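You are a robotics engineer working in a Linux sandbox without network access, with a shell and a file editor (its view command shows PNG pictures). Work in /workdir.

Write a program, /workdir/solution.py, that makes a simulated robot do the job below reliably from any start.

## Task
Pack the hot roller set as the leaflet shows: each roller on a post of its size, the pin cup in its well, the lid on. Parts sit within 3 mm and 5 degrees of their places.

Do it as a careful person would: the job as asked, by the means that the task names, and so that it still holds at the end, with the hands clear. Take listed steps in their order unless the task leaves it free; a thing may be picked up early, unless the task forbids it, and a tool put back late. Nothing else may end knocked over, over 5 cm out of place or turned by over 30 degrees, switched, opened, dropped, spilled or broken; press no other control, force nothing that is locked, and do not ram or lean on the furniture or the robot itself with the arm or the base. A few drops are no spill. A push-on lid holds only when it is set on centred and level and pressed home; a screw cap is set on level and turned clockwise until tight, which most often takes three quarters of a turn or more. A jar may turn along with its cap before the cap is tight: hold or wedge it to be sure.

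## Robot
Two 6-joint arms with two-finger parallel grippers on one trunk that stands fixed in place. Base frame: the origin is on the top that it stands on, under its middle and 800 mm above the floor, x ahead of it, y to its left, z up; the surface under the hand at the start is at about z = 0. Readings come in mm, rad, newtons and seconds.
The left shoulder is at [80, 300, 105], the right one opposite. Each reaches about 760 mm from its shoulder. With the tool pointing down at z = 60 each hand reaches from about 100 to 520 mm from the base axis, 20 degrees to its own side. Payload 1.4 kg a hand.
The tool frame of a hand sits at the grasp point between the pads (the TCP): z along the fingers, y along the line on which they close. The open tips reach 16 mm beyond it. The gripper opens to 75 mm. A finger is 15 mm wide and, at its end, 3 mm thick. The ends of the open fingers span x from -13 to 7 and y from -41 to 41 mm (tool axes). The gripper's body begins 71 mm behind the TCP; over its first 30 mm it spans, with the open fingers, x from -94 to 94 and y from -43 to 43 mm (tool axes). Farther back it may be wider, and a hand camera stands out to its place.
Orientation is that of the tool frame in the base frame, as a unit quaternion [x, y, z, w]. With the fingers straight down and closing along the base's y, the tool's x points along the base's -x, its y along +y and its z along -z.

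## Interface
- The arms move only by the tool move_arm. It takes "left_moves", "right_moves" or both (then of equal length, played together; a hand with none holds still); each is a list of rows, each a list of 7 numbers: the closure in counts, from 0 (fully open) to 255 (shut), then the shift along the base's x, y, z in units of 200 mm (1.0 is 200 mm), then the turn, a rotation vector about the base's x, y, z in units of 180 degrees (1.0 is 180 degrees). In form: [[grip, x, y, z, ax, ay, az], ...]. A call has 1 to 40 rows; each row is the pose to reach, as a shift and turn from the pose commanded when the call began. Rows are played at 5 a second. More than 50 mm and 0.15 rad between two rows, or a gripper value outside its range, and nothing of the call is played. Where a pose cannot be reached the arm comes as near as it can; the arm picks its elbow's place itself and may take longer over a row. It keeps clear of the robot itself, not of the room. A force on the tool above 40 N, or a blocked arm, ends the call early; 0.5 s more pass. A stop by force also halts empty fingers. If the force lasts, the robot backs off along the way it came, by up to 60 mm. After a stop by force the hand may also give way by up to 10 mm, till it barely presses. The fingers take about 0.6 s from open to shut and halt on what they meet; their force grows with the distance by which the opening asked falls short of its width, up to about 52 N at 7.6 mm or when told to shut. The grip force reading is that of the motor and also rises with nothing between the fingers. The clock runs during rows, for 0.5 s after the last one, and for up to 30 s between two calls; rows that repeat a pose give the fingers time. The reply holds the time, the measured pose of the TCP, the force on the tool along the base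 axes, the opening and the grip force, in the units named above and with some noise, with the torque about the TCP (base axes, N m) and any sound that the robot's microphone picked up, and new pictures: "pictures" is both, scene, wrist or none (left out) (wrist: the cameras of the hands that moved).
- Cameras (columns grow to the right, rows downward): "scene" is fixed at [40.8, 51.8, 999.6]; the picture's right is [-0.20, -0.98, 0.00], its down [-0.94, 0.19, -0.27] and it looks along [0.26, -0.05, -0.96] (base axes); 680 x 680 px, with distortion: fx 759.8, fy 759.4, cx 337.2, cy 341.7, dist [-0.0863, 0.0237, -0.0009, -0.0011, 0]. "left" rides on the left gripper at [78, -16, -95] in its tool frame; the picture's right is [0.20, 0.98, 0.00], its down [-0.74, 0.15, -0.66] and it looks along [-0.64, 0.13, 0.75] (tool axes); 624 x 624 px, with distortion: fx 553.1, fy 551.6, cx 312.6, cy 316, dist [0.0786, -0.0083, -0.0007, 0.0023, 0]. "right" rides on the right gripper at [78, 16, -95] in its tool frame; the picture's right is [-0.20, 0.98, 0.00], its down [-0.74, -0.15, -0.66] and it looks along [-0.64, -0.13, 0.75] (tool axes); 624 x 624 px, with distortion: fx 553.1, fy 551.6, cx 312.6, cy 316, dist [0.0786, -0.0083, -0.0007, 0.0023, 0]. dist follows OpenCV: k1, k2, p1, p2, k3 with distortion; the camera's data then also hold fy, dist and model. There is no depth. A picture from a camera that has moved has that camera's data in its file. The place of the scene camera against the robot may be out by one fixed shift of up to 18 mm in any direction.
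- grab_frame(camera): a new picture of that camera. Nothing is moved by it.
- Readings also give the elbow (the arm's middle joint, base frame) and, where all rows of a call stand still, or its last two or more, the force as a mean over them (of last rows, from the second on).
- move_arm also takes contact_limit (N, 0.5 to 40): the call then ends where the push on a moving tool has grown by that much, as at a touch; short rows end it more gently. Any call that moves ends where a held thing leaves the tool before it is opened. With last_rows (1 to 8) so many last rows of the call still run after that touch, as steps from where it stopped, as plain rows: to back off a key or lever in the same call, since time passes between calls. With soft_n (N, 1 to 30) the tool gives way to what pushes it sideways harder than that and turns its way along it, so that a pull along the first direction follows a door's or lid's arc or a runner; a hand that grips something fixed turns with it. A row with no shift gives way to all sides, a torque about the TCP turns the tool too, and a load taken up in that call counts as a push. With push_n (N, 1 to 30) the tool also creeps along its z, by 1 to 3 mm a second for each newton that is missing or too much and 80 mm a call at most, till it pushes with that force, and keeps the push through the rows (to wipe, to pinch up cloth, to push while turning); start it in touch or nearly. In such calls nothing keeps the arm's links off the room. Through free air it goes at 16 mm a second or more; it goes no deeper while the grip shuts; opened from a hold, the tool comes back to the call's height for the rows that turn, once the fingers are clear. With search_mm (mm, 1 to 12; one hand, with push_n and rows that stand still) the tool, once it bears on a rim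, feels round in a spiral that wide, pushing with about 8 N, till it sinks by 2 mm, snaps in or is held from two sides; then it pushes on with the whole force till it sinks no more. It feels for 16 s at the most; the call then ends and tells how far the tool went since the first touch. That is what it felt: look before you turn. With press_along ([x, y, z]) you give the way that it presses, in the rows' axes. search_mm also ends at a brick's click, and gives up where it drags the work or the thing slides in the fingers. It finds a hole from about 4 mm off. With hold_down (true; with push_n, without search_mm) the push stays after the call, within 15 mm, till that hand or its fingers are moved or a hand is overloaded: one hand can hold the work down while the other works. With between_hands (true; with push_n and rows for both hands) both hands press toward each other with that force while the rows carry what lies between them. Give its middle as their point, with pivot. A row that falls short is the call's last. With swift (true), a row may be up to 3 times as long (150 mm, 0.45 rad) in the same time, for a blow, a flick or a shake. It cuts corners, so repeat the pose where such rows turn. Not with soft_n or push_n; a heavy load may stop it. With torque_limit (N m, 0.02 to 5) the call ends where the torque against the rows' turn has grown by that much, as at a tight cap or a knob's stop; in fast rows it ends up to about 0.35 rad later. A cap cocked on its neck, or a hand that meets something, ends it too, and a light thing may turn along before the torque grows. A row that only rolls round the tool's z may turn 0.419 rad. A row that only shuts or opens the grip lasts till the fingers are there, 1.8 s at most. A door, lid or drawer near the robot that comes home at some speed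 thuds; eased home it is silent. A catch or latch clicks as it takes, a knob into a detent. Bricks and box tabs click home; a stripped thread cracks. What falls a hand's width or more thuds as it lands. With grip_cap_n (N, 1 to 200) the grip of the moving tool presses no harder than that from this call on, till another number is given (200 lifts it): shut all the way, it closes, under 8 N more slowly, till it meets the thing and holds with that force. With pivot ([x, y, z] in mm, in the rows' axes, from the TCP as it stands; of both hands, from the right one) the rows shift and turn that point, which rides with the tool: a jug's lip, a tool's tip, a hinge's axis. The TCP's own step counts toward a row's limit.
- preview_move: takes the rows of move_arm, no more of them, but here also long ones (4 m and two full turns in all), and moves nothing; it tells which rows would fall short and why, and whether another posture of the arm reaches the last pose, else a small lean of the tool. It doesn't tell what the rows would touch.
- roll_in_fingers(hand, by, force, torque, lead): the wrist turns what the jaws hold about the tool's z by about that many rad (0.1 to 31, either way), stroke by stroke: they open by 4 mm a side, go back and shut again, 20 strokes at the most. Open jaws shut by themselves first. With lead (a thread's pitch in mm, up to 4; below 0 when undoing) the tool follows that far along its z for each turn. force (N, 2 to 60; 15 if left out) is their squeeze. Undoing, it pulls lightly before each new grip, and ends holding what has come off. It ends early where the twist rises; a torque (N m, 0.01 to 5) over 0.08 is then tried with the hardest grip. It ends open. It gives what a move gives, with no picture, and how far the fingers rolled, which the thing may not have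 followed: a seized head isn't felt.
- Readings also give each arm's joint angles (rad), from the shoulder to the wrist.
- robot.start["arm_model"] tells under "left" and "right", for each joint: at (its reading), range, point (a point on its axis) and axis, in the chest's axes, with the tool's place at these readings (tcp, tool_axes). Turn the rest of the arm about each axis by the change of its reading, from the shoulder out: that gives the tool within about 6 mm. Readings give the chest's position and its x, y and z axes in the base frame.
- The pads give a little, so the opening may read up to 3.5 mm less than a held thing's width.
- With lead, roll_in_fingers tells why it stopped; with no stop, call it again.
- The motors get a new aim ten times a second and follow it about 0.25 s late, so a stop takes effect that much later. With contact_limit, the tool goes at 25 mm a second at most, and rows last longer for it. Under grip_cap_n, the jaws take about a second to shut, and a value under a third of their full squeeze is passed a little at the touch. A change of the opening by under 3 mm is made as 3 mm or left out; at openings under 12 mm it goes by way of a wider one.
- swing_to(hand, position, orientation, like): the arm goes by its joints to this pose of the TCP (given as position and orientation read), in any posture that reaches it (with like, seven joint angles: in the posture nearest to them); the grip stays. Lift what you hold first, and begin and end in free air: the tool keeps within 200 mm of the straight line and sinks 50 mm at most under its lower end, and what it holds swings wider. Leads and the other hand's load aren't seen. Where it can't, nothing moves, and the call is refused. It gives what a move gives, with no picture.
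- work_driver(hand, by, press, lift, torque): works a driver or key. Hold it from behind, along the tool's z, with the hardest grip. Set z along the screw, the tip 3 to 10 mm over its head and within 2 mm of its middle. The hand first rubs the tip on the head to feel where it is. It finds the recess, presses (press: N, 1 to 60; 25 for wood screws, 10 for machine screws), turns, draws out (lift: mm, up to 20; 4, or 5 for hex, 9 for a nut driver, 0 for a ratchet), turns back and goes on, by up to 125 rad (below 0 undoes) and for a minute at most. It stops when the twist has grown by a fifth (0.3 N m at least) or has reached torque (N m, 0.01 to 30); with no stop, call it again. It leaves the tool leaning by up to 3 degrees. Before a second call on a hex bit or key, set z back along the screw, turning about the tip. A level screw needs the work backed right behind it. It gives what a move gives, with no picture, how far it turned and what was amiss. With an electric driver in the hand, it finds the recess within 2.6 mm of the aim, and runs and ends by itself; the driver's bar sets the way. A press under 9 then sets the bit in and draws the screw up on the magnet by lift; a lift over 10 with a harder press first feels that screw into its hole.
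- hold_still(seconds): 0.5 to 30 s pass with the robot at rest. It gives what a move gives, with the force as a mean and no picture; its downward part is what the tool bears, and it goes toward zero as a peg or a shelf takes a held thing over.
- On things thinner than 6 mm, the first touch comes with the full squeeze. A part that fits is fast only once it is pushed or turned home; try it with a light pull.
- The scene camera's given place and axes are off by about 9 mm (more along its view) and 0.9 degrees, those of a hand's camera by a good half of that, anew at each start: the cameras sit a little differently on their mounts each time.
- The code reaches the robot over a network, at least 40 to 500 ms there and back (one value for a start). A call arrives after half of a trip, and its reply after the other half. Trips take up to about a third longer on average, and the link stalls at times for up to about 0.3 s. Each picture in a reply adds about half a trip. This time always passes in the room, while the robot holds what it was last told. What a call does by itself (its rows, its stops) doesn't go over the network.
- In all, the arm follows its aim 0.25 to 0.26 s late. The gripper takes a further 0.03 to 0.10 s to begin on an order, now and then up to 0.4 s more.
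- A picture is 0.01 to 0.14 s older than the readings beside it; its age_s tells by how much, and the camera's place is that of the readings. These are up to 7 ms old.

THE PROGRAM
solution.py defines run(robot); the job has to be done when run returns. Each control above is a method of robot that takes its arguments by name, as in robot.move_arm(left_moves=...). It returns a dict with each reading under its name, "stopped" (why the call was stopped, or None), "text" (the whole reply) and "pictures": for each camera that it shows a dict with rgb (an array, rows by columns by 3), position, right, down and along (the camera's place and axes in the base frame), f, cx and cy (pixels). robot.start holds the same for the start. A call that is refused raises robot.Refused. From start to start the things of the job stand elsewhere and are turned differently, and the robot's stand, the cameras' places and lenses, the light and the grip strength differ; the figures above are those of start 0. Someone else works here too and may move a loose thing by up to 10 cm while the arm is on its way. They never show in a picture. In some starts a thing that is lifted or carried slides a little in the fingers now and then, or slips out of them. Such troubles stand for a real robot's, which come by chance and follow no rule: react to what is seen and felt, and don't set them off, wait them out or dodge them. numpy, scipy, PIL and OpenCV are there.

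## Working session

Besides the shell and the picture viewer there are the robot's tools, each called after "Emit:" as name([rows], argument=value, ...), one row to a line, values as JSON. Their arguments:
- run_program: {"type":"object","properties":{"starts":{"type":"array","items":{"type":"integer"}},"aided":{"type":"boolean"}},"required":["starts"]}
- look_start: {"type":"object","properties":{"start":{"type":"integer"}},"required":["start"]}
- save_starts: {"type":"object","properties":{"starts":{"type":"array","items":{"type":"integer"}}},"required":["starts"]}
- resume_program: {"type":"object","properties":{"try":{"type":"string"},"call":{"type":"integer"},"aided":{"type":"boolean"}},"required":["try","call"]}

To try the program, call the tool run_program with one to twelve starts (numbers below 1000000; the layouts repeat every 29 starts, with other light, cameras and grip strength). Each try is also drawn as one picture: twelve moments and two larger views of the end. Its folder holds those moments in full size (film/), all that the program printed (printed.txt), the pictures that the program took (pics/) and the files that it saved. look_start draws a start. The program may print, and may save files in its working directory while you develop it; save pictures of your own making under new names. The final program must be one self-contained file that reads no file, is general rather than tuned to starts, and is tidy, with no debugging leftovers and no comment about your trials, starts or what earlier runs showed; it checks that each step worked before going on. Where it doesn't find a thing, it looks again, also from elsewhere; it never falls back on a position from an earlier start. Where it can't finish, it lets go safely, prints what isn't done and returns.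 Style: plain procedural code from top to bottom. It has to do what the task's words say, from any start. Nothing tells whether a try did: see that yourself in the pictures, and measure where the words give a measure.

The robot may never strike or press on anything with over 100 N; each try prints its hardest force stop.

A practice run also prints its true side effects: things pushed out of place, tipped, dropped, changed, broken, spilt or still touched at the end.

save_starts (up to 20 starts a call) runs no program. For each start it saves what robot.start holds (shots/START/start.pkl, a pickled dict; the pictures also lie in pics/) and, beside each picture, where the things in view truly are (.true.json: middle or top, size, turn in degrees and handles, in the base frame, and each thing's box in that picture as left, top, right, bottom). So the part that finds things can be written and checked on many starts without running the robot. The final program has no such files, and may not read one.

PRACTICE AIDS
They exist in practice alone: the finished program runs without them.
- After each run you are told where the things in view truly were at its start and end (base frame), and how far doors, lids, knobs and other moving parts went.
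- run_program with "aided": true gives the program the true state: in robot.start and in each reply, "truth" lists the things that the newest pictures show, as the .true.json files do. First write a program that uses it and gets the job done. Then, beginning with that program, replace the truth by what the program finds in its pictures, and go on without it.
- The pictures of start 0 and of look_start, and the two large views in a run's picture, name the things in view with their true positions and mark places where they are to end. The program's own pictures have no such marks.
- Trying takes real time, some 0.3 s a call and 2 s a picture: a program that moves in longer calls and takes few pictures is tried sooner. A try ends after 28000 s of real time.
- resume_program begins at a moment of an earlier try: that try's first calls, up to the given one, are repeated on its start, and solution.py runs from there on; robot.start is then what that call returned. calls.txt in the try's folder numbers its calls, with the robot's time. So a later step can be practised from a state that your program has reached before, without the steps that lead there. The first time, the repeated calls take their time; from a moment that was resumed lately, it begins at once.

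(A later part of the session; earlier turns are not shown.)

```bash
cd /workdir/dev; cat p2.py
```

```text
# ---------------------------------------------------------------------------- finding and following things

LEAST_SUPPORT = {"mat": 0.5, **dict.fromkeys(HANDS, 0.68)}


def is_true(name, match):
    """Whether a fit is good enough.  Colours count only for rollers and the cup, loose on the table."""
    if match is None or match.weakest < 0.38 or match.support < LEAST_SUPPORT.get(name, 0.55):
        return False
    return name in ("case", "lid") or bool(S.frames[name].parent) or match.colour is None or match.colour > 0.25


def is_sure(match):
    """Whether a fit is good enough for a thing that was not expected."""
    return match is not None and match.count > 50 and match.support > 0.6 and (match.colour or 0) > 0.5


def allow(name, shift, turn):
    """Allow that a thing has moved: between the pads, over the table, leaning across the mat's edge, or any way."""
    frame, T = S.frames[name], where(name)
    if frame.parent in HANDS:
        loosen(name, shift * np.array([1, 0.4, 1]), turn * np.array([0.4, 1, 0.4]), inverse(frame.pose))
    elif frame.parent is None:
        on_edge = name not in ("case", "mat", "lid") and abs(beyond_mat(T[None, :3, 3])[0]) < 40
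        height, lean = min(shift, 3) * (0.8 if on_edge else 0.12), min(turn, 6 * DEG) * (1 if on_edge else 0.05)
        middle = carry(T, np.array([[0, 0, ROLLER_HEIGHT / 2 * is_lying(name)]]))[0]
        loosen(name, (shift, shift, height), (lean, lean, turn), inverse(T) @ pose(middle))
    else:
        loosen(name, shift, turn)


def lay(name, T, shift, turn):
    set_frame(name, None, T, 0, 0)
    allow(name, shift, turn)


def follow(view, name, *allowances):
    """Correct the filter by one thing, allowing ever more (shift, turn) till it fits.

    Gives True where it was seen, False where it is not in its place, None where too little of that is in sight.
    """
    before, verdict = S.cov.copy(), None
    for shift, turn in allowances or [(0, 0)]:
        allow(name, shift, turn * DEG)
        match = fit(view, name)
        if is_true(name, match):
            correct(view.camera, name, match)
            return True
        verdict = False if match and match.count > 95 else verdict
        S.cov = before.copy()
    return verdict


def see_fingers(view, hand):
    """Learn how a hand's camera sits on its mount, from the fingers in its picture."""
    arm = S.arms[hand]
    arm.fingers_seen = arm.fingers_seen or bool(follow(view, hand))


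def picture(camera):
    return new_view(camera, S.robot.grab_frame(camera=camera)["pictures"][camera])


def at_rest():
    return [name for name in THINGS if name in S.frames and S.frames[name].parent not in HANDS]


def look(camera, skip=None):
    """Take a picture and set its camera by the things at rest.  Notes what it shows of each."""
    view = picture(camera)
    if camera in HANDS and not held_by(camera):
        see_fingers(view, camera)
    allowances = {"case": [(0.2, 0.05), (4, 1.5)]}
    view.shows = {name: follow(view, name, *allowances.get(name, [])) for name in at_rest() if name != skip}
    return view


def beyond_mat(points):
    """How far points lie outside the mat's edge; below zero on the mat."""
    if "mat" not in S.frames:
        return np.full(len(points), -100.0)
    return (np.abs(carry(inverse(where("mat")), points)[:, :2]) - MAT_HALF).max(1)


def table_spots(step, border=0):
    """A grid of points on the table and the mat."""
    x, y = np.meshgrid(*(np.arange(low - border, high + border + 1, step) for low, high in (TABLE_X, TABLE_Y)))
    spots = np.c_[x.ravel(), y.ravel(), 0 * x.ravel()].astype(float)
    spots[:, 2] = MAT_HEIGHT * (beyond_mat(spots) < 0)
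    return spots


def stances(kind):
    """The ways a thing can rest, each with a step round the vertical and a colour found at some height."""
    if kind in SIZES:
        radius, colour = FLANGE_RADIUS[kind], ROLLER_COLOUR[kind]
        lying = pose((-ROLLER_HEIGHT / 2, 0, radius), (0, 90 * DEG, 0))
        return [(np.eye(4), [0], colour, ROLLER_HEIGHT), (lying, range(0, 360, 15), colour, radius)]
    if kind == "cup":
        return [(np.eye(4), range(0, 180, 10), PURPLE, CUP_HEIGHT - 5)]
    if kind == "lid":
        return [(np.eye(4), range(0, 180, 8), SALMON, HANDLE_TOP)]
    return [(np.eye(4), range(0, 180, 8), WHITE, PLATE_TOP)]


def guesses(view, kind):
    """Poses on the table at which the picture has a thing's colours, the best first."""
    step = {"case": 9, "lid": 4}.get(kind, 3)
    spots, eye = table_spots(step, 40), where(view.camera)
    from_room = inverse(eye)
    blur = 0.4 * step * view.focal[0] * max(-eye[2, 2], 0.3) / eye[2, 3]
    maps = cv2.GaussianBlur(view.colours, (0, 0), blur)
    found = []
    for stance, yaws, colour, height in stances(kind):
        chosen = spots[sample(maps, project(view, carry(from_room, spots + (0, 0, height))), colour) > 0.25]
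        if not len(chosen):
            continue
        poses = np.array([pose(chosen, (0, 0, yaw * DEG)) @ stance for yaw in yaws])
        scores = np.array([colour_match(view, from_room @ batch, skin(kind), maps) for batch in poses])
        best, scores = scores.argmax(0), scores.max(0)
        for _ in range(6):
            n = scores.argmax()
            if scores[n] < 0.4:
                break
            found.append((scores[n], poses[best[n], n]))
            scores[np.linalg.norm(chosen - chosen[n], axis=1) < 5 * step] = 0
    return [T for _, T in sorted(found, key=lambda item: -item[0])]


def is_taken(name, T):
    """Whether a thing at T would stand in another one."""
    points = carry(T, BULK[kind_of(name)])
    return any(gaps(points, placed(OBSTACLES[kind_of(other)], where(other))).min() < -3.5
               for other in THINGS if other in S.frames and other not in (name, "mat")
               and S.frames[other].parent != name)


def find(view, names):
    """Search a picture for things whose place is not known, and take the best fits that do not clash."""
    trials = []
    for kind in dict.fromkeys(kind_of(name) for name in names):
        name = next(name for name in names if kind_of(name) == kind)
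        doubt = (8, 6 * DEG) if kind == "case" else (3, 7 * DEG)
        for T in guesses(view, kind):
            for turned in (T, T @ about("z", np.pi))[:1 + (kind == "case")]:
                lay(name, turned, *doubt)
                match = fit(view, name)
                if is_sure(match):
                    trials.append((match.support + 0.5 * match.colour, kind, turned, match))
                del S.frames[name]
    for _, kind, T, match in sorted(trials, key=lambda trial: -trial[0]):
        name = next((name for name in names if kind_of(name) == kind and name not in S.frames), None)
        if name and not is_taken(name, where(view.camera) @ match.pose):
            lay(name, T, 60, 30 * DEG)
            S.ends_known.discard(name)
            correct(view.camera, name, match)


def forget(name):
    """Give up a thing's place.  The search for it will begin there."""
    S.focus = where(name)[:3, 3] * (1, 1, 0)
    del S.frames[name]


def missing():
    return [name for name in THINGS if name not in S.frames and name != "mat"]


def seats(kind):
    """The places in the case for a kind of thing, in the case's frame."""
    if kind in SIZES:
        return [pose((POST_X[kind], y, PLATE_TOP)) for y in POST_Y]
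    return [pose((0, WELL_Y, PLATE_TOP)) if kind == "cup" else pose((0, 0, LID_SEAT), (0, 0, 90 * DEG))]


def sits_in(name, seat):
    if name not in S.frames or S.frames[name].parent != "case":
        return False
    miss = inverse(seat) @ S.frames[name].pose
    height, lean = (2.2, 1.3 * DEG) if name == "lid" else (3, 5 * DEG)
    return np.hypot(*miss[:2, 3]) < 4 and miss[2, 3] < height and miss[2, 2] > np.cos(lean)


def is_packed(name):
    return name in THINGS[2:] and any(sits_in(name, seat) for seat in seats(kind_of(name)))


def free_seats(kind):
    return [seat for seat in seats(kind) if not any(sits_in(name, seat) for name in THINGS if kind_of(name) == kind)]


def find_seated(view, name):
    for seat in free_seats(kind_of(name)):
        set_frame(name, "case", seat, 1, 1 * DEG)
        match = fit(view, name)
        if is_sure(match):
            correct(view.camera, name, match)
            return
        del S.frames[name]


def find_case(view):
    """Check the case against a picture, and search that for it where it is not in its place."""
    known = S.frames.get("case")
    if known is None or follow(view, "case", (0.2, 0.05), (4, 1.5)) is False:
        S.frames.pop("case", None)
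        find(view, ["case"])
        if known and "case" not in S.frames:
            lay("case", known.pose, 3, 1 * DEG)
    if "case" in S.frames and "mat" not in S.frames:
        lay("mat", where("case"), 3, 0.5 * DEG)
        if not follow(view, "mat", (5, 1), (20, 3), (50, 6)):
            del S.frames["mat"]


def take_stock(view, strict=False):
    """Check the things at rest against a picture, and search it for those that are not in their places.

    A thing that is found nowhere else keeps its place, unless it is loose and the check is strict.
    """
    find_case(view)
    if "case" not in S.frames:
        return
    astray = {}
    for name in at_rest()[1:]:
        packed = is_packed(name)
        if name == "mat":
            follow(view, name)
        elif follow(view, name, (0, 0) if packed else (1, 1), (5, 5)) is False:
            if packed or not strict:
                astray[name] = S.frames[name]
            forget(name)
    find(view, missing())
    for name in missing():
        if name in astray:
            set_frame(name, astray[name].parent, astray[name].pose, 1.5, 1 * DEG)
        elif kind_of(name) in map(kind_of, S.origins):
            find_seated(view, name)


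# ---------------------------------------------------------------------------- room to move

def bulk(kind):
    """Points on a thing's outside."""
    if kind in SIZES:
        return np.vstack([ring(0, 0, z, FLANGE_RADIUS[kind], 8) for z in (0, 20, 41, 62)]
                         + [ring(0, 0, z, 0, 1) for z in (0, 31, 62)])[:, :3]
    half, top = {"cup": (CUP_HALF, CUP_HEIGHT), "lid": (LID_HALF, LID_HEIGHT), "case": ((85, 125), 36)}[kind]
    edges = box_edges((0, 0, top / 2), (*half, top / 2), top / 4)
    return np.vstack(edges)[:, :3]


def hand_points(width):
    """Points on the outside of a hand, in the tool frame."""
    corners = finger_corners(width)
    corners[:, 0, :, 2] = 15
    fingers = [corners[:, n] + share * (corners[:, n + 1] - corners[:, n])
               for n, count in ((0, 3), (1, 4)) for share in np.arange(count + n) / count]
    fingers = np.reshape(fingers, (-1, 4, 3))
    fingers = np.concatenate([fingers, (fingers[:, :2] + fingers[:, 2:]) / 2], 1).reshape(-1, 3)
    return np.vstack([fingers, HAND_BODY])


def gaps(points, planes):
    """How far each point is at least from all the solids; below zero inside one."""
    flat = np.c_[points.reshape(-1, 3), np.ones(points.size // 3)].T.astype(np.float32)
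    nearest = np.min([(solid.astype(np.float32) @ flat).max(0) for solid in planes], 0)
    return nearest.reshape(points.shape[:-1])


def obstacles(*without):
    """The solids in the room: table, camera pole, the arms' feet, the leaflet behind the mat, the things at rest."""
    parts = [[block((2000, 2000), -100, 0), column(52, 0, 30, *POLE[0, :2])], rod(*POLE, 34),
             *(placed([column(62, 0, 230), block((36, 104), 0, 16)], pose(arm.base)) for arm in S.arms.values())]
    if "mat" in S.frames:
        behind = where("mat") if where("mat")[0, 0] > 0 else where("mat") @ about("z", np.pi)
        parts.append(placed([block((100, 260), -40, 290)], behind @ pose((162, 0, 0), (0, 0.3, 0)) @ pose((100, 0, 0))))
    parts += [placed(OBSTACLES[kind_of(name)], where(name)) for name in at_rest() if name not in without]
    return np.concatenate(parts)


def held_by(hand):
    return next((name for name in THINGS if name in S.frames and S.frames[name].parent == hand), None)


def has_lost(hand):
    return held_by(hand) and S.arms[hand].width < GRIP_WIDTH[kind_of(held_by(hand))] - 7


def moving_points(hand):
    """Points on a hand and on what it holds, in the tool frame."""
    points, name = hand_points(max(S.arms[hand].width, S.arms[hand].opening)), held_by(hand)
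    return np.vstack([points, carry(S.frames[name].pose, BULK[kind_of(name)])]) if name else points


POLE = np.array([(-25.0, 0, 30), (-150, 0, 470)])
GRIP_WIDTH = {"cup": 2 * CUP_HALF[1], "lid": 2 * HANDLE_HALF[1], **{size: 2 * FLANGE_RADIUS[size] for size in SIZES}}
BULK = {kind: bulk(kind) for kind in (*SIZES, "cup", "lid", "case")}
OBSTACLES = {**SOLIDS, **{size: [column(FLANGE_RADIUS[size], 0, ROLLER_HEIGHT)] for size in SIZES}}
OBSTACLES["case"] = [block((85, 125), 0, 36), *SOLIDS["case"][1:3],
                     *(column(POST_RADIUS[size], 40, POST_TOP, x, y) for size, x in POST_X.items() for y in POST_Y)]
OBSTACLES["mat"] = [block(MAT_HALF, -MAT_HEIGHT, 0)]
HAND_SPHERES = np.array([(93, 0, -113, 54), (-20, 0, -83, 113), (0, 45, 0, 52), (0, -45, 0, 52)], float)
HAND_BODY = np.vstack([*box_edges((-44, 0, -82), (45, 60, 15), 25), *box_edges((78, 0, -95), (18, 34, 18), 25),
                       ring(-44, 0, -150, 45, 8), ring(-85, 0, -170, 40, 8)])[:, :3]


# ---------------------------------------------------------------------------- moving

def joints_now(hand):
    return true_joints(S.arms[hand], S.arms[hand].q)


def joints_for(hand, T):
    return backward(S.arms[hand], inverse(where(hand + " base")) @ T @ inverse(S.frames[hand].pose))


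def tools_at(hand, path):
    return where(hand + " base") @ forward(S.arms[hand], np.array(path))[0] @ S.frames[hand].pose


def from_link(points, a, b):
    """Distances of points from the stretch between a and b."""
    along = np.clip(((points - a) * (b - a)).sum(-1) / ((b - a) ** 2).sum(-1), 0, 1)
    return np.linalg.norm(points - a - along[..., None] * (b - a), axis=-1)


def leeway(hand, q):
    """How far an arm is from its joints' stops, from full stretch, from itself and from the pole; -1 out of reach."""
    arm = S.arms[hand]
    low = np.maximum(arm.limits[:, 0] + np.maximum(arm.offsets, 0), [-9, -9, 0.5, -9, -9, -9])
    high = arm.limits[:, 1] + np.minimum(arm.offsets, 0)
    tool, _, points = forward(arm, np.nan_to_num(q - arm.offsets))
    centres, shoulder, elbow = carry(tool, HAND_SPHERES[:, :3]), points[1, ..., None, :], points[2, ..., None, :]
    room = np.minimum(from_link(centres, shoulder, elbow), from_link(centres, shoulder, shoulder * (1, 1, 0)))
    inward = -np.sign(arm.base[1] * arm.axes[0, 2]) * q[..., :1]
    margins = np.concatenate([q - low, high - q, (room - HAND_SPHERES[:, 3]) / 130, 106 * DEG - inward], -1)
    return np.nan_to_num(margins.min(-1), nan=-1)


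def tool_pose(position, heading, pitch):
    """The tool with its fingers down, their tips swung forward by pitch, facing along heading."""
    return pose(position) @ about("z", heading) @ about("y", np.pi - pitch)


def heading_to(hand, point):
    return np.arctan2(*(np.asarray(point)[:2] - S.arms[hand].base[:2])[::-1])


def raised(T, height):
    return pose((0, 0, height)) @ T


def play(hand, path, pressing=False, **options):
    """Run through joint angles, one a row.

    A joint that is to move is aimed past its goal by its dead band.  All others, and at the end
    all joints unless pressing, are aimed at the middle of the band, where friction holds them still.
    """
    arm = S.arms[hand]
    last, way, aims = joints_now(hand), np.zeros(6), []
    shift = arm.q - last + arm.sag
    for q in path:
        moving = np.abs(q - last) > 0.03 * DEG
        way, last = np.where(moving, np.sign(q - last), way), np.where(moving, q, last)
        lash = np.where(way != 0, way * BACKLASH - arm.lash, 0)
        aims.append(last + shift + lash + way * DEAD_BAND)
    centred = aims[-1] - way * DEAD_BAND
    aims += [aims[-1], aims[-1] if pressing else centred]
    first, before = forward(arm, arm.aim)[0], arm.q
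    tools = forward(arm, np.array(aims))[0]
    rows = np.c_[np.full(len(aims), 255 * (1 - arm.opening / FULL_OPENING)), (tools[:, :3, 3] - first[:3, 3]) / 200,
                 Rotation.from_matrix(tools[:, :3, :3] @ first[:3, :3].T).as_rotvec() / np.pi]
    reply = S.robot.move_arm(**{hand + "_moves": rows.tolist()}, **options)
    trouble = reply["stopped"] or ("out of reach" if "out of reach" in reply["text"] else None)
    arm.aim, arm.parked = None if trouble else aims[-1], None
    take_readings(reply)
    if trouble:
        raise Setback(trouble)
    if not pressing:
        driven = (way != 0) & (np.abs(arm.q - before) > 0.15 * DEG)
        arm.sag = arm.sag + 0.25 * driven * (centred - arm.sag - arm.q)
    if has_lost(hand):
        raise Setback(f"the {held_by(hand)} has left the fingers")


def between(hand, a, b, step):
    """Joint angles from a, left out, to b, so that the tool goes about `step` a row at most."""
    A, B = (forward(S.arms[hand], q)[0] for q in (a, b))
    way = max(np.linalg.norm(B[:3, 3] - A[:3, 3]), np.abs(b - a)[0] * np.hypot(*A[:2, 3]),
              np.abs(b - a)[0] * np.hypot(*B[:2, 3]), 330 * np.linalg.norm(to_twist(inverse(A) @ B)[3:]))
    return list(np.linspace(a, b, int(way / step) + 2)[1:])


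def straight(hand, goal, step):
    """Joint angles along the straight line to a tool pose."""
    start = where(hand)
    twist = to_twist(inverse(start) @ goal)
    count = int(max(np.linalg.norm(twist[:3]), 200 * np.linalg.norm(twist[3:])) / step) + 1
    return joints_for(hand, start @ from_twist(np.linspace(0 * twist, twist, count + 1)[1:]))


def glide(hand, goal, step=8, **options):
    path = straight(hand, goal, step)
    if leeway(hand, path).min() < 0:
        raise Setback("out of reach")
    play(hand, path, **options)


def settle(hand, goal, tolerance, point=None, levers=(30, 30, 30)):
    """Close in on a tool pose in free air, each time by those few joints that promise the least error.

    The error is taken at a point of the room, most of all across; turns count by their levers.
    """
    point = goal[:3, 3] if point is None else point
    weights = np.r_[1, 1, 0.3, levers]
    for _ in range(8):
        q = joints_now(hand)
        tools = tools_at(hand, q + np.vstack([np.zeros(6), 1e-3 * np.eye(6)]))
        errors = weights * np.array([to_twist(pose(-point) @ T @ inverse(goal) @ pose(point)) for T in tools])
        error, slopes = errors[0], (errors[1:] - errors[0]).T / 1e-3
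        if np.linalg.norm(error) < tolerance:
            return
        options = []
        for chosen in (np.arange(1, 64)[:, None] >> np.arange(6)) & 1:
            step = -np.linalg.lstsq(slopes * chosen, error, rcond=1e-6)[0]
            left = np.linalg.norm(error + slopes @ step)
            options.append((left > 0.7 * tolerance, left ** 2 + np.sum((slopes * chosen * SCATTER) ** 2), step))
        play(hand, between(hand, q, q + min(options, key=lambda option: option[:2])[2], 8))


def climb(hand, q, points, height):
    """Joint angles that take the points up to a height: straight up, then by the shoulder alone."""
    path = []
    T = tools_at(hand, [q])[0]
    while (lacking := height - carry(T, points)[:, 2].min()) > 1 and len(path) < 16:
        up = joints_for(hand, raised(T, min(lacking, 18)))
        q = up if leeway(hand, up) > 0.06 else q - (0, min(lacking, 18) / 450, 0, 0, 0, 0)
        T = tools_at(hand, [q])[0]
        path.append(q)
    return path


def safe_height():
    """A height above everything on the table."""
    tops = [where(name)[2, 3] + (HANDLE_TOP if name == "lid" else ROLLER_HEIGHT) for name in at_rest()]
    return max([MAT_HEIGHT + HANDLE_TOP, *tops]) + 16


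def route(hand, goal):
    """Joint angles to a tool pose: directly where that is free, else up, over all things and down."""
    start, end = joints_now(hand), joints_for(hand, goal)
    points, solids_about, height = moving_points(hand), obstacles(), safe_height()

    def room(path):
        return gaps(carry(tools_at(hand, path), points), solids_about).min()

    direct = between(hand, start, end, 8)
    if room(direct) > min(20, max(room([start, end]) - 1, 3)) and leeway(hand, np.array(direct)).min() > 0:
        return between(hand, start, end, 25)
    up, down = ([q, *climb(hand, q, points, height)] for q in (start, end))
    crossings = []
    for corner in (None, np.r_[up[-1][0], down[-1][1:]], np.r_[down[-1][0], up[-1][1:]]):
        stops = [up[-1], down[-1]] if corner is None else [up[-1], corner, down[-1]]
        way = [q for a, b in zip(stops, stops[1:]) for q in between(hand, a, b, 28)]
        crossings.append([[q, *climb(hand, q, points, height - 3)][-1] for q in way])
    return [*up[1:], *max(crossings, key=lambda way: min(room(way), 12)), *down[-2::-1]]


def travel(hand, goal):
    if leeway(hand, joints_for(hand, goal)) < 0:
        raise Setback("out of reach")
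    path, rest = [joints_now(hand)], route(hand, goal)
    for q in rest:
        path += between(hand, path[-1], q, 33)
    for first in range(1, len(path), 30):
        play(hand, path[first:first + 30])


def grip(hand, opening, force=None):
    S.arms[hand].opening = min(opening, FULL_OPENING)
    options = {"grip_cap_n": force} if force else {}
    play(hand, [joints_now(hand)] * (5 if force else 1), **options)


def park(hand, degrees=70):
    """Swing an arm away to its own side, with the upper arm upright."""
    arm = S.arms[hand]
    if arm.parked != degrees:
        heading = np.sign(arm.base[1]) * degrees * DEG
        travel(hand, tool_pose(arm.base + (310 * np.cos(heading), 310 * np.sin(heading), 180), heading, 15 * DEG))
        arm.parked = degrees


def other(hand):
    return HANDS[hand == "left"]


def viewpoint(hand, target, turn=0.0):
    """A tool pose from which the hand's camera sees a point, or None."""
    heading = heading_to(hand, target) + turn
    points, solids_about = moving_points(hand), obstacles()
    for pitch in np.array([10, 0, 20, -10, 30, -20, 40]) * DEG:
        for height in (190, 160):
            eye = carry(tool_pose((0, 0, height), heading, pitch), S.frames[hand + " camera"].pose[None, :3, 3])[0]
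            back = (eye[2] - target[2]) * np.tan(pitch + 26 * DEG) * np.array([np.cos(heading), np.sin(heading)])
            T = tool_pose((*(target[:2] - back - eye[:2]), height), heading, pitch)
            if leeway(hand, joints_for(hand, T)) > 0.14 and gaps(carry(T, points), solids_about).min() > 25:
                return T
    return None


def overview(hand, target, side):
    """A tool pose from which the hand's camera looks down on a point from about a side, and how awkward that is."""
    around, slant, spin, nearer = S.rng.uniform(0, (2 * np.pi, 1, 2 * np.pi, 100), (20000, 4)).T
    eyes = (pose(target) @ about("z", around) @ about("y", np.pi - slant) @ about("z", spin)
            @ pose(np.outer(nearer - 390, UP)) @ about("x", -12 * DEG))
    tools = eyes @ inverse(S.frames[hand + " camera"].pose)
    q = joints_for(hand, tools)
    cost = ((unit(eyes[:, :3, 3] - target) - unit(side)) ** 2).sum(1) / 0.3 ** 2 + (nearer / 35) ** 2
    cost += ((q[:, 4] - UPRIGHT[4]) / 0.6) ** 2 + (q[:, 5] / 1.6) ** 2
    fair = np.flatnonzero(leeway(hand, q) > 0.14)
    points, solids_about = moving_points(hand), obstacles()
    for n in fair[np.argsort(cost[fair])]:
        moved = carry(tools[n], points)
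        if moved[:, 2].min() > safe_height() and moved[:, 0].max() < TABLE_X[1] and gaps(moved, solids_about).min() > 30:
            return cost[n] + 2 * bool(S.arms[hand].parked), hand, tools[n]
    return np.inf, hand, None


def go_over(target, hands=HANDS, side=UP):
    """Bring the camera that gets there best over a point.  Gives its hand, or None."""
    _, hand, T = min((overview(hand, target, side) for hand in hands), key=lambda option: option[0])
    if T is None:
        return None
    park(other(hand))
    travel(hand, T)
    return hand


def look_down(target, hands=HANDS):
    """Take stock of what lies round a point.  Gives the picture, or None."""
    hand = go_over(target, hands)
    if hand is None:
        return None
    view = picture(hand)
    if not held_by(hand):
        see_fingers(view, hand)
    take_stock(view, strict=S.arms[hand].calibrated)
    return view


def sweep(done, hands=HANDS):
    """Look down on the table part by part, outward from the focus, until done() or all of it has been seen."""
    spots = table_spots(30) + (0, 0, 30)
    near = np.linalg.norm(spots[:, None] - spots, axis=2) < 110
    unseen = gaps(spots, obstacles(*THINGS)) > 0
    while unseen.any() and not done():
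        worth = unseen * np.exp(-np.linalg.norm((spots - S.focus) * (1, 0.6, 0), axis=1) / 130)
        best = np.argmax((near @ worth) * unseen)
        view = look_down(spots[best], hands)
        unseen[np.linalg.norm(spots - spots[best], axis=1) < 65] = False
        if view:
            points = carry(inverse(where(view.camera)), spots)
            inside = (np.abs(project(view, points) - view.size / 2) < 0.42 * view.size).all(1)
            arms = np.concatenate([arm_solids(hand) for hand in HANDS]) @ where(view.camera)
            unseen[inside & ~hidden(points, arms, 4)] = False
    return done()


def calibrate(hand):
    """Learn an arm's errors by looking at the case from three postures that differ much."""
    arm, case = S.arms[hand], where("case")
    park(other(hand))
    views = [viewpoint(hand, carry(case, np.array([[0, y, PLATE_TOP]]))[0], turn * DEG)
             for y in (0, 80, -80) for turn in (0, 35, -35)]
    views, visited, seen = [T for T in views if T is not None], [], 0
    while views and seen < 3:
        apart = [min((np.linalg.norm(joints_for(hand, T) - q) for q in visited), default=0) for T in views]
        travel(hand, views.pop(int(np.argmax(apart))))
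        visited.append(joints_now(hand))
        shown = look(hand).shows["case"]
        if shown is False:
            doubt_arm(hand, 0.7)
        seen = 0 if shown is False else seen + bool(shown)
    if seen < 2 or not arm.fingers_seen:
        raise Setback(f"the {hand} hand's camera does not find the case and the fingers")
    arm.calibrated = True


def is_lying(name):
    return abs(where(name)[2, 2]) < 0.5


def tell_ends(name):
    """Look at both ends of a fallen roller.  The closed one is that which shows more of the roller's colour."""
    kind, upended = kind_of(name), pose((0, 0, ROLLER_HEIGHT), (np.pi, 0, 0))
    disc, shown = patch([ring(0, 0, ROLLER_HEIGHT, DISC_RADIUS[kind] / 2, 12)], UP, ROLLER_COLOUR[kind]), []
    for end in (np.eye(4), upended):
        T = where(name) @ end
        hand = go_over(T[:3, 3] + ROLLER_HEIGHT * T[:3, 2], side=T[:3, 2] + UP)
        view = hand and look(hand, skip=name)
        if view and follow(view, name, (1.5, 1.5), (7, 6)):
            seen = relation(view.camera, name)[0] @ end
            if unit(seen[:3, 3] + ROLLER_HEIGHT * seen[:3, 2]) @ seen[:3, 2] < -0.25:
                shown.append(colour_match(view, seen[None], disc, view.colours)[0])
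                continue
        shown.append(0.4)
    if shown[1] > shown[0]:
        lay(name, where(name) @ upended, 2, 2 * DEG)
    S.ends_known.add(name)
```

```bash
cd /workdir/dev; cat p3.py; cat hook.py; cat mk.sh; cat T.sh
```

```text
# ---------------------------------------------------------------------------- planning

ENTRY = {"cup": WELL_TOP - PLATE_TOP, "lid": PLATE_TOP - LID_SEAT, **dict.fromkeys(SIZES, POST_TOP - PLATE_TOP)}
SQUEEZE = {"cup": 18, "lid": 45, **dict.fromkeys(SIZES, 28)}
HOVER = {"cup": 36, "lid": 45, **dict.fromkeys(SIZES, 66)}
LEVERS = {"cup": (20, 20, 30), "lid": (45, 45, 110), **dict.fromkeys(SIZES, (22, 22, 5))}
APPROACH, LID_PRESS = 40, 35
SIDE_STEPS = ((0, 0), (0, 0), (2, 0), (-2, 0), (1, 3), (-1, -3), (3.5, -1.5), (-3.5, 1.5))


def symmetries(kind):
    return about("z", np.arange(0, 360, 10 if kind in SIZES else 180) * DEG)


def holds(kind):
    """Tool poses in a thing's frame by which it can be held, from all pitches."""
    if kind not in SIZES:
        return tool_pose((0, 0, 33 if kind == "cup" else 100.5), 0, np.arange(-35, 36, 5) * DEG)
    pitch = np.arange(-175, 181, 5) * DEG
    height = 31 + 19 * np.clip(np.cos(pitch) / 0.8, -1, 1)
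    short = (20 - FLANGE_RADIUS[kind]) * ramp(np.abs(np.sin(pitch)), 0.6, 0.75)
    return tool_pose(np.outer(height, (0, 0, 1)), 0, pitch) @ pose(np.outer(-short, (0, 0, 1)))


def strain(hand, tools, name, gap, rise):
    """How awkward it is to bring a hand down to each tool pose from `rise` above; inf where it cannot be done."""
    cost = np.full(tools.shape[:-2], np.inf)
    fair = (tools[..., 2, 2] < -0.3) & (np.abs(tools[..., 2, 1]) < 0.25)
    q = joints_for(hand, tools[fair])
    margin = np.minimum(leeway(hand, q), leeway(hand, joints_for(hand, raised(tools[fair], rise))))
    fair[fair] = margin > 0.06
    q, margin, tools = q[margin > 0.06], margin[margin > 0.06], tools[fair]
    if len(tools):
        points = carry(tools, hand_points(GRIP_WIDTH[kind_of(name)] + 2 * gap))
        tips = np.arange(points.shape[1]) < points.shape[1] - len(HAND_BODY)
        room = (gaps(points, obstacles(name)) - np.where(tips, 0, 4)).min(1)
        cost[fair] = ((np.arccos(-tools[:, 2, 2].clip(-1, 1)) / (25 * DEG)) ** 2 + (tools[:, 2, 1] / 0.08) ** 2
                      + ((q[:, 4] - UPRIGHT[4]) / (30 * DEG)) ** 2 + (q[:, 5] / (90 * DEG)) ** 2
                      + (np.maximum(0.22 - margin, 0) / 0.1) ** 2
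                      + np.where(room > 1, (np.maximum(8 - room, 0) / 3) ** 2, np.inf)
                      + sum(10 * (np.abs(q - tried).max(1) < 0.2) for tried in S.arms[hand].barred))
    return cost


def access(name, places, gap, rise):
    """The strain for each hand, place, hold and symmetry."""
    kind = kind_of(name)
    tools = np.array(places)[:, None, None] @ symmetries(kind) @ holds(kind)[:, None]
    return np.array([strain(hand, tools, name, gap, rise) for hand in HANDS])


def free_places(name, lying=False):
    """Open places on the table at which a thing can be set down to take it anew."""
    kind = kind_of(name)
    spots, stance = table_spots(20, -60), stances(kind)[lying][0]
    half = {"lid": np.hypot(*LID_HALF), "cup": 38}.get(kind, 38 if lying else 22)
    yaws = range(0, 360, 30) if lying else [0] if kind in SIZES else range(0, 180, 30)
    room = np.min([gaps(spots + (0, 0, z), obstacles(name, "mat")[1:]) for z in (12, 35)], 0) - half
    merit = np.minimum(room, 45) - np.abs(spots[:, 1]) / 10 - np.abs(spots[:, 0] - 160) / 20
    merit[(room < 12) | (np.abs(beyond_mat(spots)) < half)] = -np.inf
    places = []
    while len(places) < min(8 * len(yaws), 48) and merit.max() > -np.inf:
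        best = spots[merit.argmax()]
        places += [pose(best, (0, 0, yaw * DEG)) @ stance for yaw in yaws]
        merit[np.linalg.norm(spots - best, axis=1) < 70] = -np.inf
    return places


def plan(name):
    """The hand, hold and finger gap with which to take a thing, and where to set it down if no seat can be reached."""
    kind = kind_of(name)
    finish = access(name, [where("case") @ seat for seat in free_seats(kind)], 3.5, HOVER[kind]).min((1, 3))
    best = None
    for gap, penalty in ((9, 0), (4, 4)):
        taking = access(name, [where(name)], gap, APPROACH)[:, 0] + penalty
        taking += 0.4 * np.array([bool(S.arms[hand].parked) for hand in HANDS])[:, None, None]
        onward, places = finish[:, None], [None]
        if (taking.min(2) + finish).min() > 14:
            spare = free_places(name) + (free_places(name, True) if kind in SIZES and is_lying(name) else [])
            if spare:
                spots = access(name, spare, 9, APPROACH).min(3)
                later = (spots + finish[:, None]).min((0, 2))
                later = np.minimum(later, ((spots[:, :, None] + spots[:, None]).min((0, 3)) + later + 8).min(1))
                onward, places = np.concatenate([onward, spots + later[:, None] + 8], 1), [None, *spare]
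        total = taking[:, None] + onward[..., None]
        hand, place, hold, turn = np.unravel_index(total.argmin(), total.shape)
        if total.min() < (best.cost if best else np.inf):
            best = SimpleNamespace(name=name, cost=total.min(), hand=HANDS[hand], gap=gap, stop_at=places[place],
                                   hold=symmetries(kind)[turn] @ holds(kind)[hold])
        if best and best.cost < 4:
            break
    return best


# ---------------------------------------------------------------------------- taking and placing

def take(job):
    """Take a thing as planned and lift it.  Nothing is touched where things turn out to have been moved."""
    name, hand, kind, arm = job.name, job.hand, kind_of(job.name), S.arms[job.hand]
    arm.opening = min(GRIP_WIDTH[kind] + 2 * job.gap, FULL_OPENING)
    planned = where(name) @ job.hold
    arm.barred.append(joints_for(hand, planned))
    travel(hand, raised(planned, APPROACH))
    view = look(hand, skip=name)
    if not follow(view, name, (1.5, 1.5), (7, 6)):
        forget(name)
        raise Setback(f"the {name} is not where it was")
    if False in view.shows.values():
        take_stock(view)
    goal = where(name) @ job.hold
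    if is_packed(name) or np.linalg.norm((goal - planned)[:3, 3]) > 12:
        arm.barred.pop()
        return
    if not np.isfinite(strain(hand, goal[None], name, job.gap, APPROACH)[0]):
        return
    settle(hand, raised(goal, APPROACH - 5), job.gap / 3.5)
    glide(hand, goal)
    if (where(hand) - goal)[2, 3] > 6:
        raise Setback(f"the fingers do not get down beside the {name}")
    settle(hand, goal, 1.5)
    grip(hand, 0, SQUEEZE[kind])
    if not -6 < arm.width - GRIP_WIDTH[kind] < 4:
        raise Setback(f"the fingers do not close rightly on the {name}")
    arm.barred.pop()
    arm.tries = 0
    if S.frames[name].parent is None:
        S.origins[name] = where(name)
    in_hand = inverse(where(hand)) @ where(name)
    off_centre = (in_hand @ job.hold)[1, 3]
    set_frame(name, hand, pose((0, -off_centre, 0)) @ in_hand, 1.5, 1.5 * DEG)
    glide(hand, raised(where(hand), 25))


def choose(name, places, rise):
    """Of some places for a held thing, the easiest one's number and the turn to give the thing there."""
    frame, kind = S.frames[name], kind_of(name)
    cost = strain(frame.parent, np.array(places)[:, None] @ symmetries(kind) @ inverse(frame.pose), name, 3.5, rise)
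    place, turn = np.unravel_index(cost.argmin(), cost.shape)
    return (place, symmetries(kind)[turn]) if np.isfinite(cost.min()) else (None, None)


def tool_for(name, T, height=0.0):
    """The tool pose that brings a held thing to so much above the pose T."""
    return raised(T, height) @ inverse(S.frames[name].pose)


def height_over(name, T):
    return (inverse(T) @ where(name))[2, 3]


def look_in_hand(name):
    """Learn how a held thing lies in the fingers.  Gives what the picture shows of the things at rest."""
    view = look(S.frames[name].parent)
    return view.shows if follow(view, name, (1.2, 1.2), (4, 6), (9, 18)) else None


def look_over_case(name):
    """Learn how a held thing lies over the case."""
    hand, shows = S.frames[name].parent, look_in_hand(name)
    if shows is None:
        raise Setback(f"the {name} is not seen in the fingers")
    packed = [seen for key, seen in shows.items() if is_packed(key)]
    if not shows["case"] and packed.count(True) < 2 and False in (shows["case"], *packed):
        doubt_arm(hand, 0.15)
        withdraw(hand)
        look_down(where("case")[:3, 3], [other(hand)])
        raise Setback("the case is not where it was")


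def withdraw(hand):
    path = climb(hand, joints_now(hand), np.zeros((1, 3)), where(hand)[2, 3] + APPROACH)
    play(hand, [q for a, b in zip([joints_now(hand), *path], path) for q in between(hand, a, b, 9)])


def let_go(name, parent):
    """Open the fingers a little, and leave the thing on its new parent."""
    hand, T = S.frames[name].parent, where(name)
    set_frame(name, parent, inverse(where(parent)) @ T, 1.0, 1 * DEG)
    grip(hand, GRIP_WIDTH[kind_of(name)] + 7)
    withdraw(hand)


def set_down(name, places):
    """Stand a held thing on the table: at one of some places, else where it was taken from."""
    hand = S.frames[name].parent
    for places in (places, [T for T in [S.origins.get(name)] if T is not None and not is_taken(name, T)]):
        place, turn = choose(name, places, 25) if places else (None, None)
        if place is not None:
            break
    else:
        raise Setback(f"there is no place to set the {name} down")
    T = places[place] @ turn
    travel(hand, tool_for(name, T, 25))
    look_in_hand(name)
    glide(hand, tool_for(name, T, 6))
    glide(hand, tool_for(name, T, -1.5), 3, pressing=True)
    let_go(name, None)
    lay(name, T, 3, 3 * DEG)


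def dip(name, home, depth):
    """Lower a held thing towards its home, through the first millimetres by the shoulder alone."""
    hand, entry = S.frames[name].parent, ENTRY[kind_of(name)]
    q, height, shoulder = joints_now(hand), height_over(name, home), 0.01 * np.eye(6)[1]
    sink = height - (inverse(home) @ tools_at(hand, q + shoulder) @ S.frames[name].pose)[2, 3]
    path = np.linspace(q, q + shoulder * (height - entry + 3) / sink, 4)[1:]
    deep = joints_for(hand, tool_for(name, home, entry - depth))
    play(hand, [*path, *between(hand, path[-1], deep, 3)], pressing=True)


def seat(name):
    """Bring a held thing home in the case.  Gives False where it cannot get there as it is held."""
    hand, kind = S.frames[name].parent, kind_of(name)
    free, entry, aside = free_seats(kind), ENTRY[kind], np.eye(4)
    place, turn = choose(name, [where("case") @ T for T in free], HOVER[kind])
    if place is None:
        return False

    def home():
        return where("case") @ aside @ free[place] @ turn

    if kind == "lid":
        q = joints_for(hand, tool_for(name, home(), HOVER[kind]))
        travel(hand, tools_at(hand, [q, *climb(hand, q, moving_points(hand), safe_height())][-1]))
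        look_over_case(name)
    travel(hand, tool_for(name, home(), HOVER[kind]))
    look_over_case(name)
    for x, y in SIDE_STEPS:
        aside = pose((x, y, 0))
        glide(hand, tool_for(name, home(), entry + 5))
        look_over_case(name)
        settle(hand, tool_for(name, home(), entry + 3), 0.8, raised(home(), entry)[:3, 3], LEVERS[kind])
        dip(name, home(), 10)
        if height_over(name, home()) < entry - 5:
            break
    else:
        raise Setback(f"the {name} does not go in")
    glide(hand, tool_for(name, home(), -2), 6, pressing=True)
    if kind == "lid":
        play(hand, straight(hand, tool_for(name, home(), -LID_PRESS), 4), pressing=True)
        glide(hand, tool_for(name, home(), -1))
    let_go(name, "case")
    if not follow(look(hand, skip=name), name, (1, 1), (4, 3)):
        forget(name)
    elif is_packed(name):
        S.arms[hand].barred.clear()
        set_frame(name, "case", free[place] @ turn, (0.8, 0.8, 0.3), 0.7 * DEG)
    return True


# ---------------------------------------------------------------------------- the job

def get_bearings():
    """Find the case, learn both arms' errors from it, and find all that is missing."""
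    if "case" not in S.frames and not any(sweep(lambda: "case" in S.frames, [hand]) for hand in HANDS):
        raise Setback("the case is not to be found")
    for hand in sorted(HANDS, key=lambda hand: bool(S.arms[hand].parked)):
        if not S.arms[hand].calibrated:
            calibrate(hand)
    if not sweep(lambda: not missing()):
        for hand in HANDS:
            park(hand)
        take_stock(look("scene"))
    if missing():
        raise Setback(f"the {missing()[0]} is not to be found")


def due():
    """The kind of thing that the leaflet calls for next, or None."""
    return next((kind_of(name) for name in THINGS[2:] if not is_packed(name)), None)


def advance(kind):
    """Do the next thing that is needed to pack one of a kind."""
    for hand, arm in S.arms.items():
        name = held_by(hand)
        if name:
            arm.tries += 1
            park(other(hand))
            if kind_of(name) != kind or arm.tries > 3 or not seat(name):
                set_down(name, free_places(name))
            return
    if missing() or not all(arm.calibrated for arm in S.arms.values()):
        get_bearings()
        return
    if kind == "lid":
        look_down(where("case")[:3, 3])
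        if missing() or due() != kind:
            return
    names = [name for name in THINGS if kind_of(name) == kind and not is_packed(name)]
    for name in names:
        if kind in SIZES and is_lying(name) and name not in S.ends_known:
            tell_ends(name)
    jobs = [plan(name) for name in names]
    if not any(jobs):
        raise Setback(f"neither hand can get at what is due: {kind}")
    job = max(filter(None, jobs), key=lambda job: job.cost)
    park(other(job.hand))
    take(job)
    if held_by(job.hand) and job.stop_at is not None:
        set_down(job.name, [job.stop_at])


def recover():
    """After a setback: give up what has left the fingers, get the hands clear and see what has changed."""
    for hand, arm in S.arms.items():
        if has_lost(hand):
            forget(held_by(hand))
        if not arm.parked:
            if not held_by(hand):
                grip(hand, max(arm.opening, arm.width + 8))
            withdraw(hand)


def give_up():
    """Put down what is held and take the arms away."""
    for hand in HANDS:
        try:
            recover()
            if held_by(hand):
                set_down(held_by(hand), free_places(held_by(hand)))
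            park(hand)
        except (Setback, S.robot.Refused) as trouble:
            print("While clearing up:", trouble)
    print("Not done:", ", ".join(name for name in THINGS[2:] if not is_packed(name)) or "the last check")


def run(robot):
    begin(robot)
    troubled, troubles = False, []
    for _ in range(120):
        try:
            if troubled:
                recover()
                troubled = False
            elif due() is None:
                for hand in HANDS:
                    park(hand)
                print("The set is packed.")
                return
            else:
                advance(due())
        except (Setback, robot.Refused) as trouble:
            print("Setback:", trouble)
            troubled = True
            troubles.append(str(trouble))
            if len(troubles) > 25 or troubles.count(troubles[-1]) > 5:
                break
    give_up()


# ---- development hook
import pickle as _pk, time as _tm, traceback as _tb
_LOG, _TR = [], []
np.set_printoptions(precision=1, suppress=True, linewidth=200)
def _t(*a): _TR.append(f"[{len(_LOG)}] " + ' '.join(str(x) for x in a))
def _tw(T): v = to_twist(T); return np.r_[v[:3], np.degrees(v[3:])]
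def _strip(r):
    d = {k: v for k, v in r.items() if k != 'pictures'}
    d['pictures'] = {c: {k: v for k, v in p.items() if k != 'rgb'} for c, p in (r.get('pictures') or {}).items()}
    return d
_SNAP = {}
def _snap(): return _pk.dumps({k: v for k, v in vars(S).items() if k != 'robot'})
class _Rob:
    def __init__(s, r): s.r = r; s.start = r.start; s.Refused = r.Refused
    def __getattr__(s, k):
        def f(**a):
            if k == 'grab_frame' or (_LOG and _LOG[-1][0] == 'grab_frame'): _SNAP[len(_LOG)] = _snap()
            r = getattr(s.r, k)(**a); _LOG.append((k, a, _strip(r)))
            if r.get('stopped'): _t('STOPPED', r['stopped'])
            for l in r['text'].split('\n'):
                if l and k != 'preview_move' and not l.startswith(('time_s', 'left_', 'right_', 'chest', 'taken', 'head pan')) and 'joints allow' not in l: _t('TEXT', l[:200])
            return r
        return f
def _wrap(name, show):
    f = globals()[name]
    def g(*a, **k):
        try: r = f(*a, **k)
        except Setback as e:
            if not getattr(e, 'told', 0): _t('SETBACK in', name, e); e.told = 1
            raise
        show(r, *a, **k); return r
    globals()[name] = g
_FIT = []; _IN_STOCK = []
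_ts = take_stock
def take_stock(*a, **k):
    _IN_STOCK.append(1); _ts(*a, **k); _IN_STOCK.clear()
_wrap('fit', lambda r, v, n: _FIT.append((n, r)))
def _m(n, m): return f"{n[0]}{n[-1]}:{m.count}/{m.support:.2f}/{m.weakest:.2f}/{-1 if m.colour is None else m.colour:.1f}".replace('0.', '.')
def _sh_look(v, cam, skip=None):
    _t('look', cam, 'ok', ' '.join(n[0] + n[-1] for n, s in v.shows.items() if s), 'BAD', ' '.join(_m(n, m) for n, m in dict(_FIT).items() if m and v.shows.get(n) is False))
_wrap('look', _sh_look)
def _sh_follow(r, v, n, *al):
    if al and n != 'case' and (r is False or not _IN_STOCK): _t('follow', n, r, _m(*_FIT[-1]) if _FIT[-1][1] else None, S.frames[n].parent, _tw(S.frames[n].pose) if S.frames[n].parent not in HANDS else _inhand(n))
def _inhand(n):
    T = S.frames[n].pose; z = T[:3, 2]
    return np.r_[T[:3, 3], np.degrees([np.arctan2(z[0], -z[2]), np.arcsin(z[1])]), np.degrees(np.arcsin(T[1, 0])) * (kind_of(n) not in SIZES)]
_wrap('follow', _sh_follow)
def _last(h):
    r = next(r for k, a, r in reversed(_LOG) if h + '_force' in r); return f"F{np.array(r[h + '_force'])} w{r[h + '_gripper_width']} t{r['time_s']}"
def _err(h, g): T = where(h); return np.r_[T[:3, 3] - g[:3, 3], np.degrees(to_twist(inverse(g) @ T)[3:])]
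_wrap('glide', lambda r, h, g, *a, **k: _t('  glide', 'PRESS' if k.get('pressing') else '', g[:3, 3], 'err', _err(h, g), _last(h)))
_wrap('travel', lambda r, h, g, *a, **k: _t('travel', h, g[:3, 3], 'err', _err(h, g), _last(h)))
def _sh_settle(r, h, g, tol, point=None, *a):
    p = g[:3, 3] if point is None else point
    _t('  settle', 'err', _tw(pose(-p) @ where(h) @ inverse(g) @ pose(p)), 'sag', np.degrees(S.arms[h].sag), _last(h))
_wrap('settle', _sh_settle)
_wrap('dip', lambda r, n, home, d: _t('  DIP', _tw(inverse(home) @ where(n)), _last(S.frames[n].parent)))
_wrap('grip', lambda r, h, *a, **k: _t('grip', a, _last(h)))
_wrap('plan', lambda j, n: _t('plan', n, None) if j is None else _t('plan', n, where(n)[:3, 3], j.hand, f'cost {j.cost:.1f} gap {j.gap} pitch {np.degrees(np.arccos(-j.hold[2, 2])):.0f}', None if j.stop_at is None else _tw(j.stop_at)))
_wrap('take_stock', lambda r, v, **k: _t('stock', v.camera, 'missing', ' '.join(n[0] + n[-1] for n in missing()), 'mat' in S.frames, 'packed', _np()))
def _np(): return sum(is_packed(n) for n in THINGS[2:])
_wrap('find', lambda r, v, names: names and any(n in S.frames for n in names) and _t('find', v.camera, ' '.join(f"{n[0]}{n[-1]}{where(n)[:3, 3].round().astype(int).tolist()}{'LYING' * int(where(n)[2, 2] < .5)}".replace(' ', '') for n in names if n in S.frames)))
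_wrap('tell_ends', lambda r, n: _t('ENDS', n, where(n)[:3, 2]))
_wrap('recover', lambda r: _t('RECOVERED'))
_wrap('get_bearings', lambda r: _t('SEARCHED'))
_wrap('look_over_case', lambda r, n: None)
_wrap('calibrate', lambda r, n: None)
_wrap('advance', lambda r, n: None)
for _n in ('take', 'seat', 'set_down'): _wrap(_n, lambda r, *a, _n=_n: _t('==', _n, getattr(a[0], 'name', a[0]), r, [held_by(h) for h in HANDS]))
_run = run
def run(robot):
    t = _tm.process_time()
    try: _run(_Rob(robot))
    except Exception: _t(_tb.format_exc()); print(_tb.format_exc()[-90:])
    finally:
        _t('packed', _np(), 'cpu', round(_tm.process_time() - t), {n: _tw(where(n)).round(1).tolist() for n in ('case', 'cup', 'lid') if n in S.frames})
        print('calls', len(_LOG), 'pics', sum(k == 'grab_frame' for k, a, r in _LOG), 'packed', _np(), 'setbacks', sum('SETBACK' in x for x in _TR))
        open('trace.txt', 'w').write('\n'.join(_TR) + '\n'); _pk.dump((_strip(robot.start), _LOG), open('log.pkl', 'wb'))
        _SNAP[len(_LOG)] = _snap(); __import__('gzip').open('snap.pkl', 'wb').write(_pk.dumps(_SNAP))
#!/bin/bash
cd /workdir/dev; cat p1.py p2.py p3.py $1 hook.py > ../solution.py; python3 -c "import ast;ast.parse(open('../solution.py').read())"
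T () 
{ 
    grep -v "^ \|Traceback\|run_path" ../runs/$1/trace.txt | awk -F'[][]' -v a=$2 -v b=$3 '$2>=a && $2<=b' | cut -c1-${4:-160}
}
```

```bash
cd /workdir/dev; sed -n 345,380p p1.py; cat sv.py; cat res.py; ls; ls ../runs | tail -30; ls ../runs/019_start67
```

```text
        edges += rim(0, CUP_HEIGHT, (31.5, 14.6), 5)
    elif kind == "lid":
        edges = box_edges((0, 0, LID_HEIGHT / 2), (*LID_HALF, LID_HEIGHT / 2), 6, faces=(1, -1))
        edges += box_edges((0, 0, LID_HEIGHT / 2), (*LID_HALF, LID_HEIGHT / 2), 6, 2.0, eye, faces=(0,))
        edges += box_edges((0, 0, HANDLE_FOOT + 7), (*HANDLE_HALF, 7), 3, 1.5, eye)
    else:
        edges, w = [], S.arms[name].width / 2
        for s in (1, -1):
            edges += [line((7.7, s * (w + 2.2), 12.1), (7.7, s * (w + 6.7), -13.6), 16),
                      line((7.7, s * (w + 6.7), -13.6), (8.2, s * (w + 23.9), -55.3), 16),
                      line((7.7, s * (w + 0.3), 13.1), (7.7, s * (w + 1.9), 13.1), 5),
                      line((6.7, s * (w - 0.7), 13.1), (-5.0, s * (w - 0.7), 13.1), 8),
                      line((-5.0, s * (w - 0.7), 13.1), (-42.6, s * (w + 1.0), -30.0), 24)]
    return np.vstack(edges)


def patch(points, normal, colour):
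    """Surface samples: point, outward normal and colour."""
    points = np.vstack(points)[:, :3]
    return np.c_[points, np.broadcast_to(normal, points.shape), np.full(len(points), colour)]


def walls(half, heights, spacing, colour):
    return [patch([rim(0, z, half, spacing)[n] for z in heights], normal, colour)
            for n, normal in enumerate(((1, 0, 0), (-1, 0, 0), (0, 1, 0), (0, -1, 0)))]


def skin(kind):
    """Samples of the colours on and around a thing."""
    up = (0, 0, 1)
    if kind in SIZES:
        colour, flange, disc = ROLLER_COLOUR[kind], FLANGE_RADIUS[kind], DISC_RADIUS[kind]
        around = ring(0, 0, 0, 1, 10)[:, :3]
        parts = [patch([ring(0, 0, 62, disc / 2, 6)], up, colour),
                 patch([ring(0, 0, 62, (disc + flange) / 2, 8)], up, WHITE),
                 patch([ring(0, 0, 0, (disc + flange) / 2, 8)], (0, 0, -1), WHITE)]
"""snapshot viewer: sv.py [-b] run:call ...  (call = trace index just after the picture); -b shows the state before it"""
import os; os.environ['OMP_NUM_THREADS']=os.environ['OPENBLAS_NUM_THREADS']='1'
import pickle,gzip,glob,sys,numpy as np
from PIL import Image
g={'__name__':'sol'}
exec(''.join(open(f'/workdir/dev/p{k}.py').read() for k in (1,2,3)),g); exec(open('/workdir/dev/tu.py').read(),g)
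_C={}
def data(run):
    if run not in _C:
        d=glob.glob(f'/workdir/runs/{run}')[0]; start,LOG=pickle.load(open(d+'/log.pkl','rb'))
        files=sorted(glob.glob(d+'/pics/*.png'),key=lambda f:int(os.path.basename(f).split('_')[0])); q={c:[f for f in files if f.endswith(c+'.png')][1:] for c in('left','right','scene')}
        pics={}
        for i,(k,a,r) in enumerate(LOG):
            for c,p in r['pictures'].items(): pics[i+1]=(c,p,q[c].pop(0))
        _C[run]=(start,LOG,pics,pickle.loads(gzip.open(d+'/snap.pkl').read()))
    return _C[run]
def load(run,n,before=False):
    start,LOG,pics,snap=data(run); k=max(i for i in snap if i<=n-before)
    vars(g['S']).update(pickle.loads(snap[k]))
    if n in pics:
        c,p,f=pics[n]; p=dict(p,rgb=np.array(Image.open(f).convert('RGB'))); return g['new_view'](c,p),p['rgb']
if __name__=='__main__':
    ims=[];lab=[]; args=[a for a in sys.argv[1:] if a[0]!='-']; run=None
    for a in args:
        if ':' in a: run,a=a.split(':')
        v,rgb=load(run,int(a),'-b' in sys.argv); ims.append(g['overlay'](v,rgb) if '-r' not in sys.argv else rgb); lab.append(f'{run}:{a}')
    g['sheet'](ims,1 if len(ims)==1 else 2 if len(ims)<5 else 3,size=900 if len(ims)==1 else 700 if len(ims)<5 else 520,labels=lab)
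"""res.py run key [extra.py]: build a solution that resumes from a snapshot"""
import sys,pickle,gzip,base64,zlib
run,key=sys.argv[1],int(sys.argv[2]); snap=pickle.loads(gzip.open(f'/workdir/runs/{run}/snap.pkl').read())
assert key in snap,[k for k in snap if abs(k-key)<8]
src=''.join(open(f'/workdir/dev/p{k}.py').read() for k in (1,2,3))
src+=f'''
def begin(robot):
    import pickle,base64,zlib
    vars(S).update(pickle.loads(zlib.decompress(base64.b64decode({base64.b64encode(zlib.compress(snap[key]))!r}))))
    S.robot=robot
'''+open('/workdir/dev/hook.py').read()+''.join(open(f).read() for f in sys.argv[3:])
open('/workdir/solution.py','w').write(src)
T.sh
base.py
c1.py
c2.py
cols.pkl
e1.py
e2.py
e3.py
ed.py
f1.py
g.pkl
g1.py
g10.py
g11.py
g12.py
g13.py
g14.py
g2.py
g3.py
g4.py
g5.py
g6.py
g7.py
g8.py
g9.py
held.pkl
hook.py
kin.py
mk.sh
mock.py
mont.py
old
old1_p1.py
old1_p2.py
old1_p3.py
p1.py
p2.py
p3.py
plot.py
res.py
rp.py
scenes.pkl
self.pkl
sh.py
sv.py
t1.py
t2.py
t3.py
t4.py
t5.py
t6.py
t7.py
trk.py
tu.py
u1.py
u2.py
u3.py
u4.py
u5.py
u6.py
u7.py
u8.py
views.pkl
vz.py
x1.py
x2.py
x3.py
x4.py
y1.py
y2.py
009_start4
010_start0
010_start10
010_start27
010_start4
011_start10
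011_start3
011_start40
011_start41
012_start10
012_start3
012_start40
014_start32
014_start40
014_start42
014_start48
014_start53
014_start58
015_start32
015_start42
015_start53
016_start42
017_start42
018_start42
019_start62
019_start63
019_start64
019_start65
019_start66
019_start67
calls.txt
film
film.png
log.pkl
pics
printed.txt
snap.pkl
solution.py
trace.txt
```

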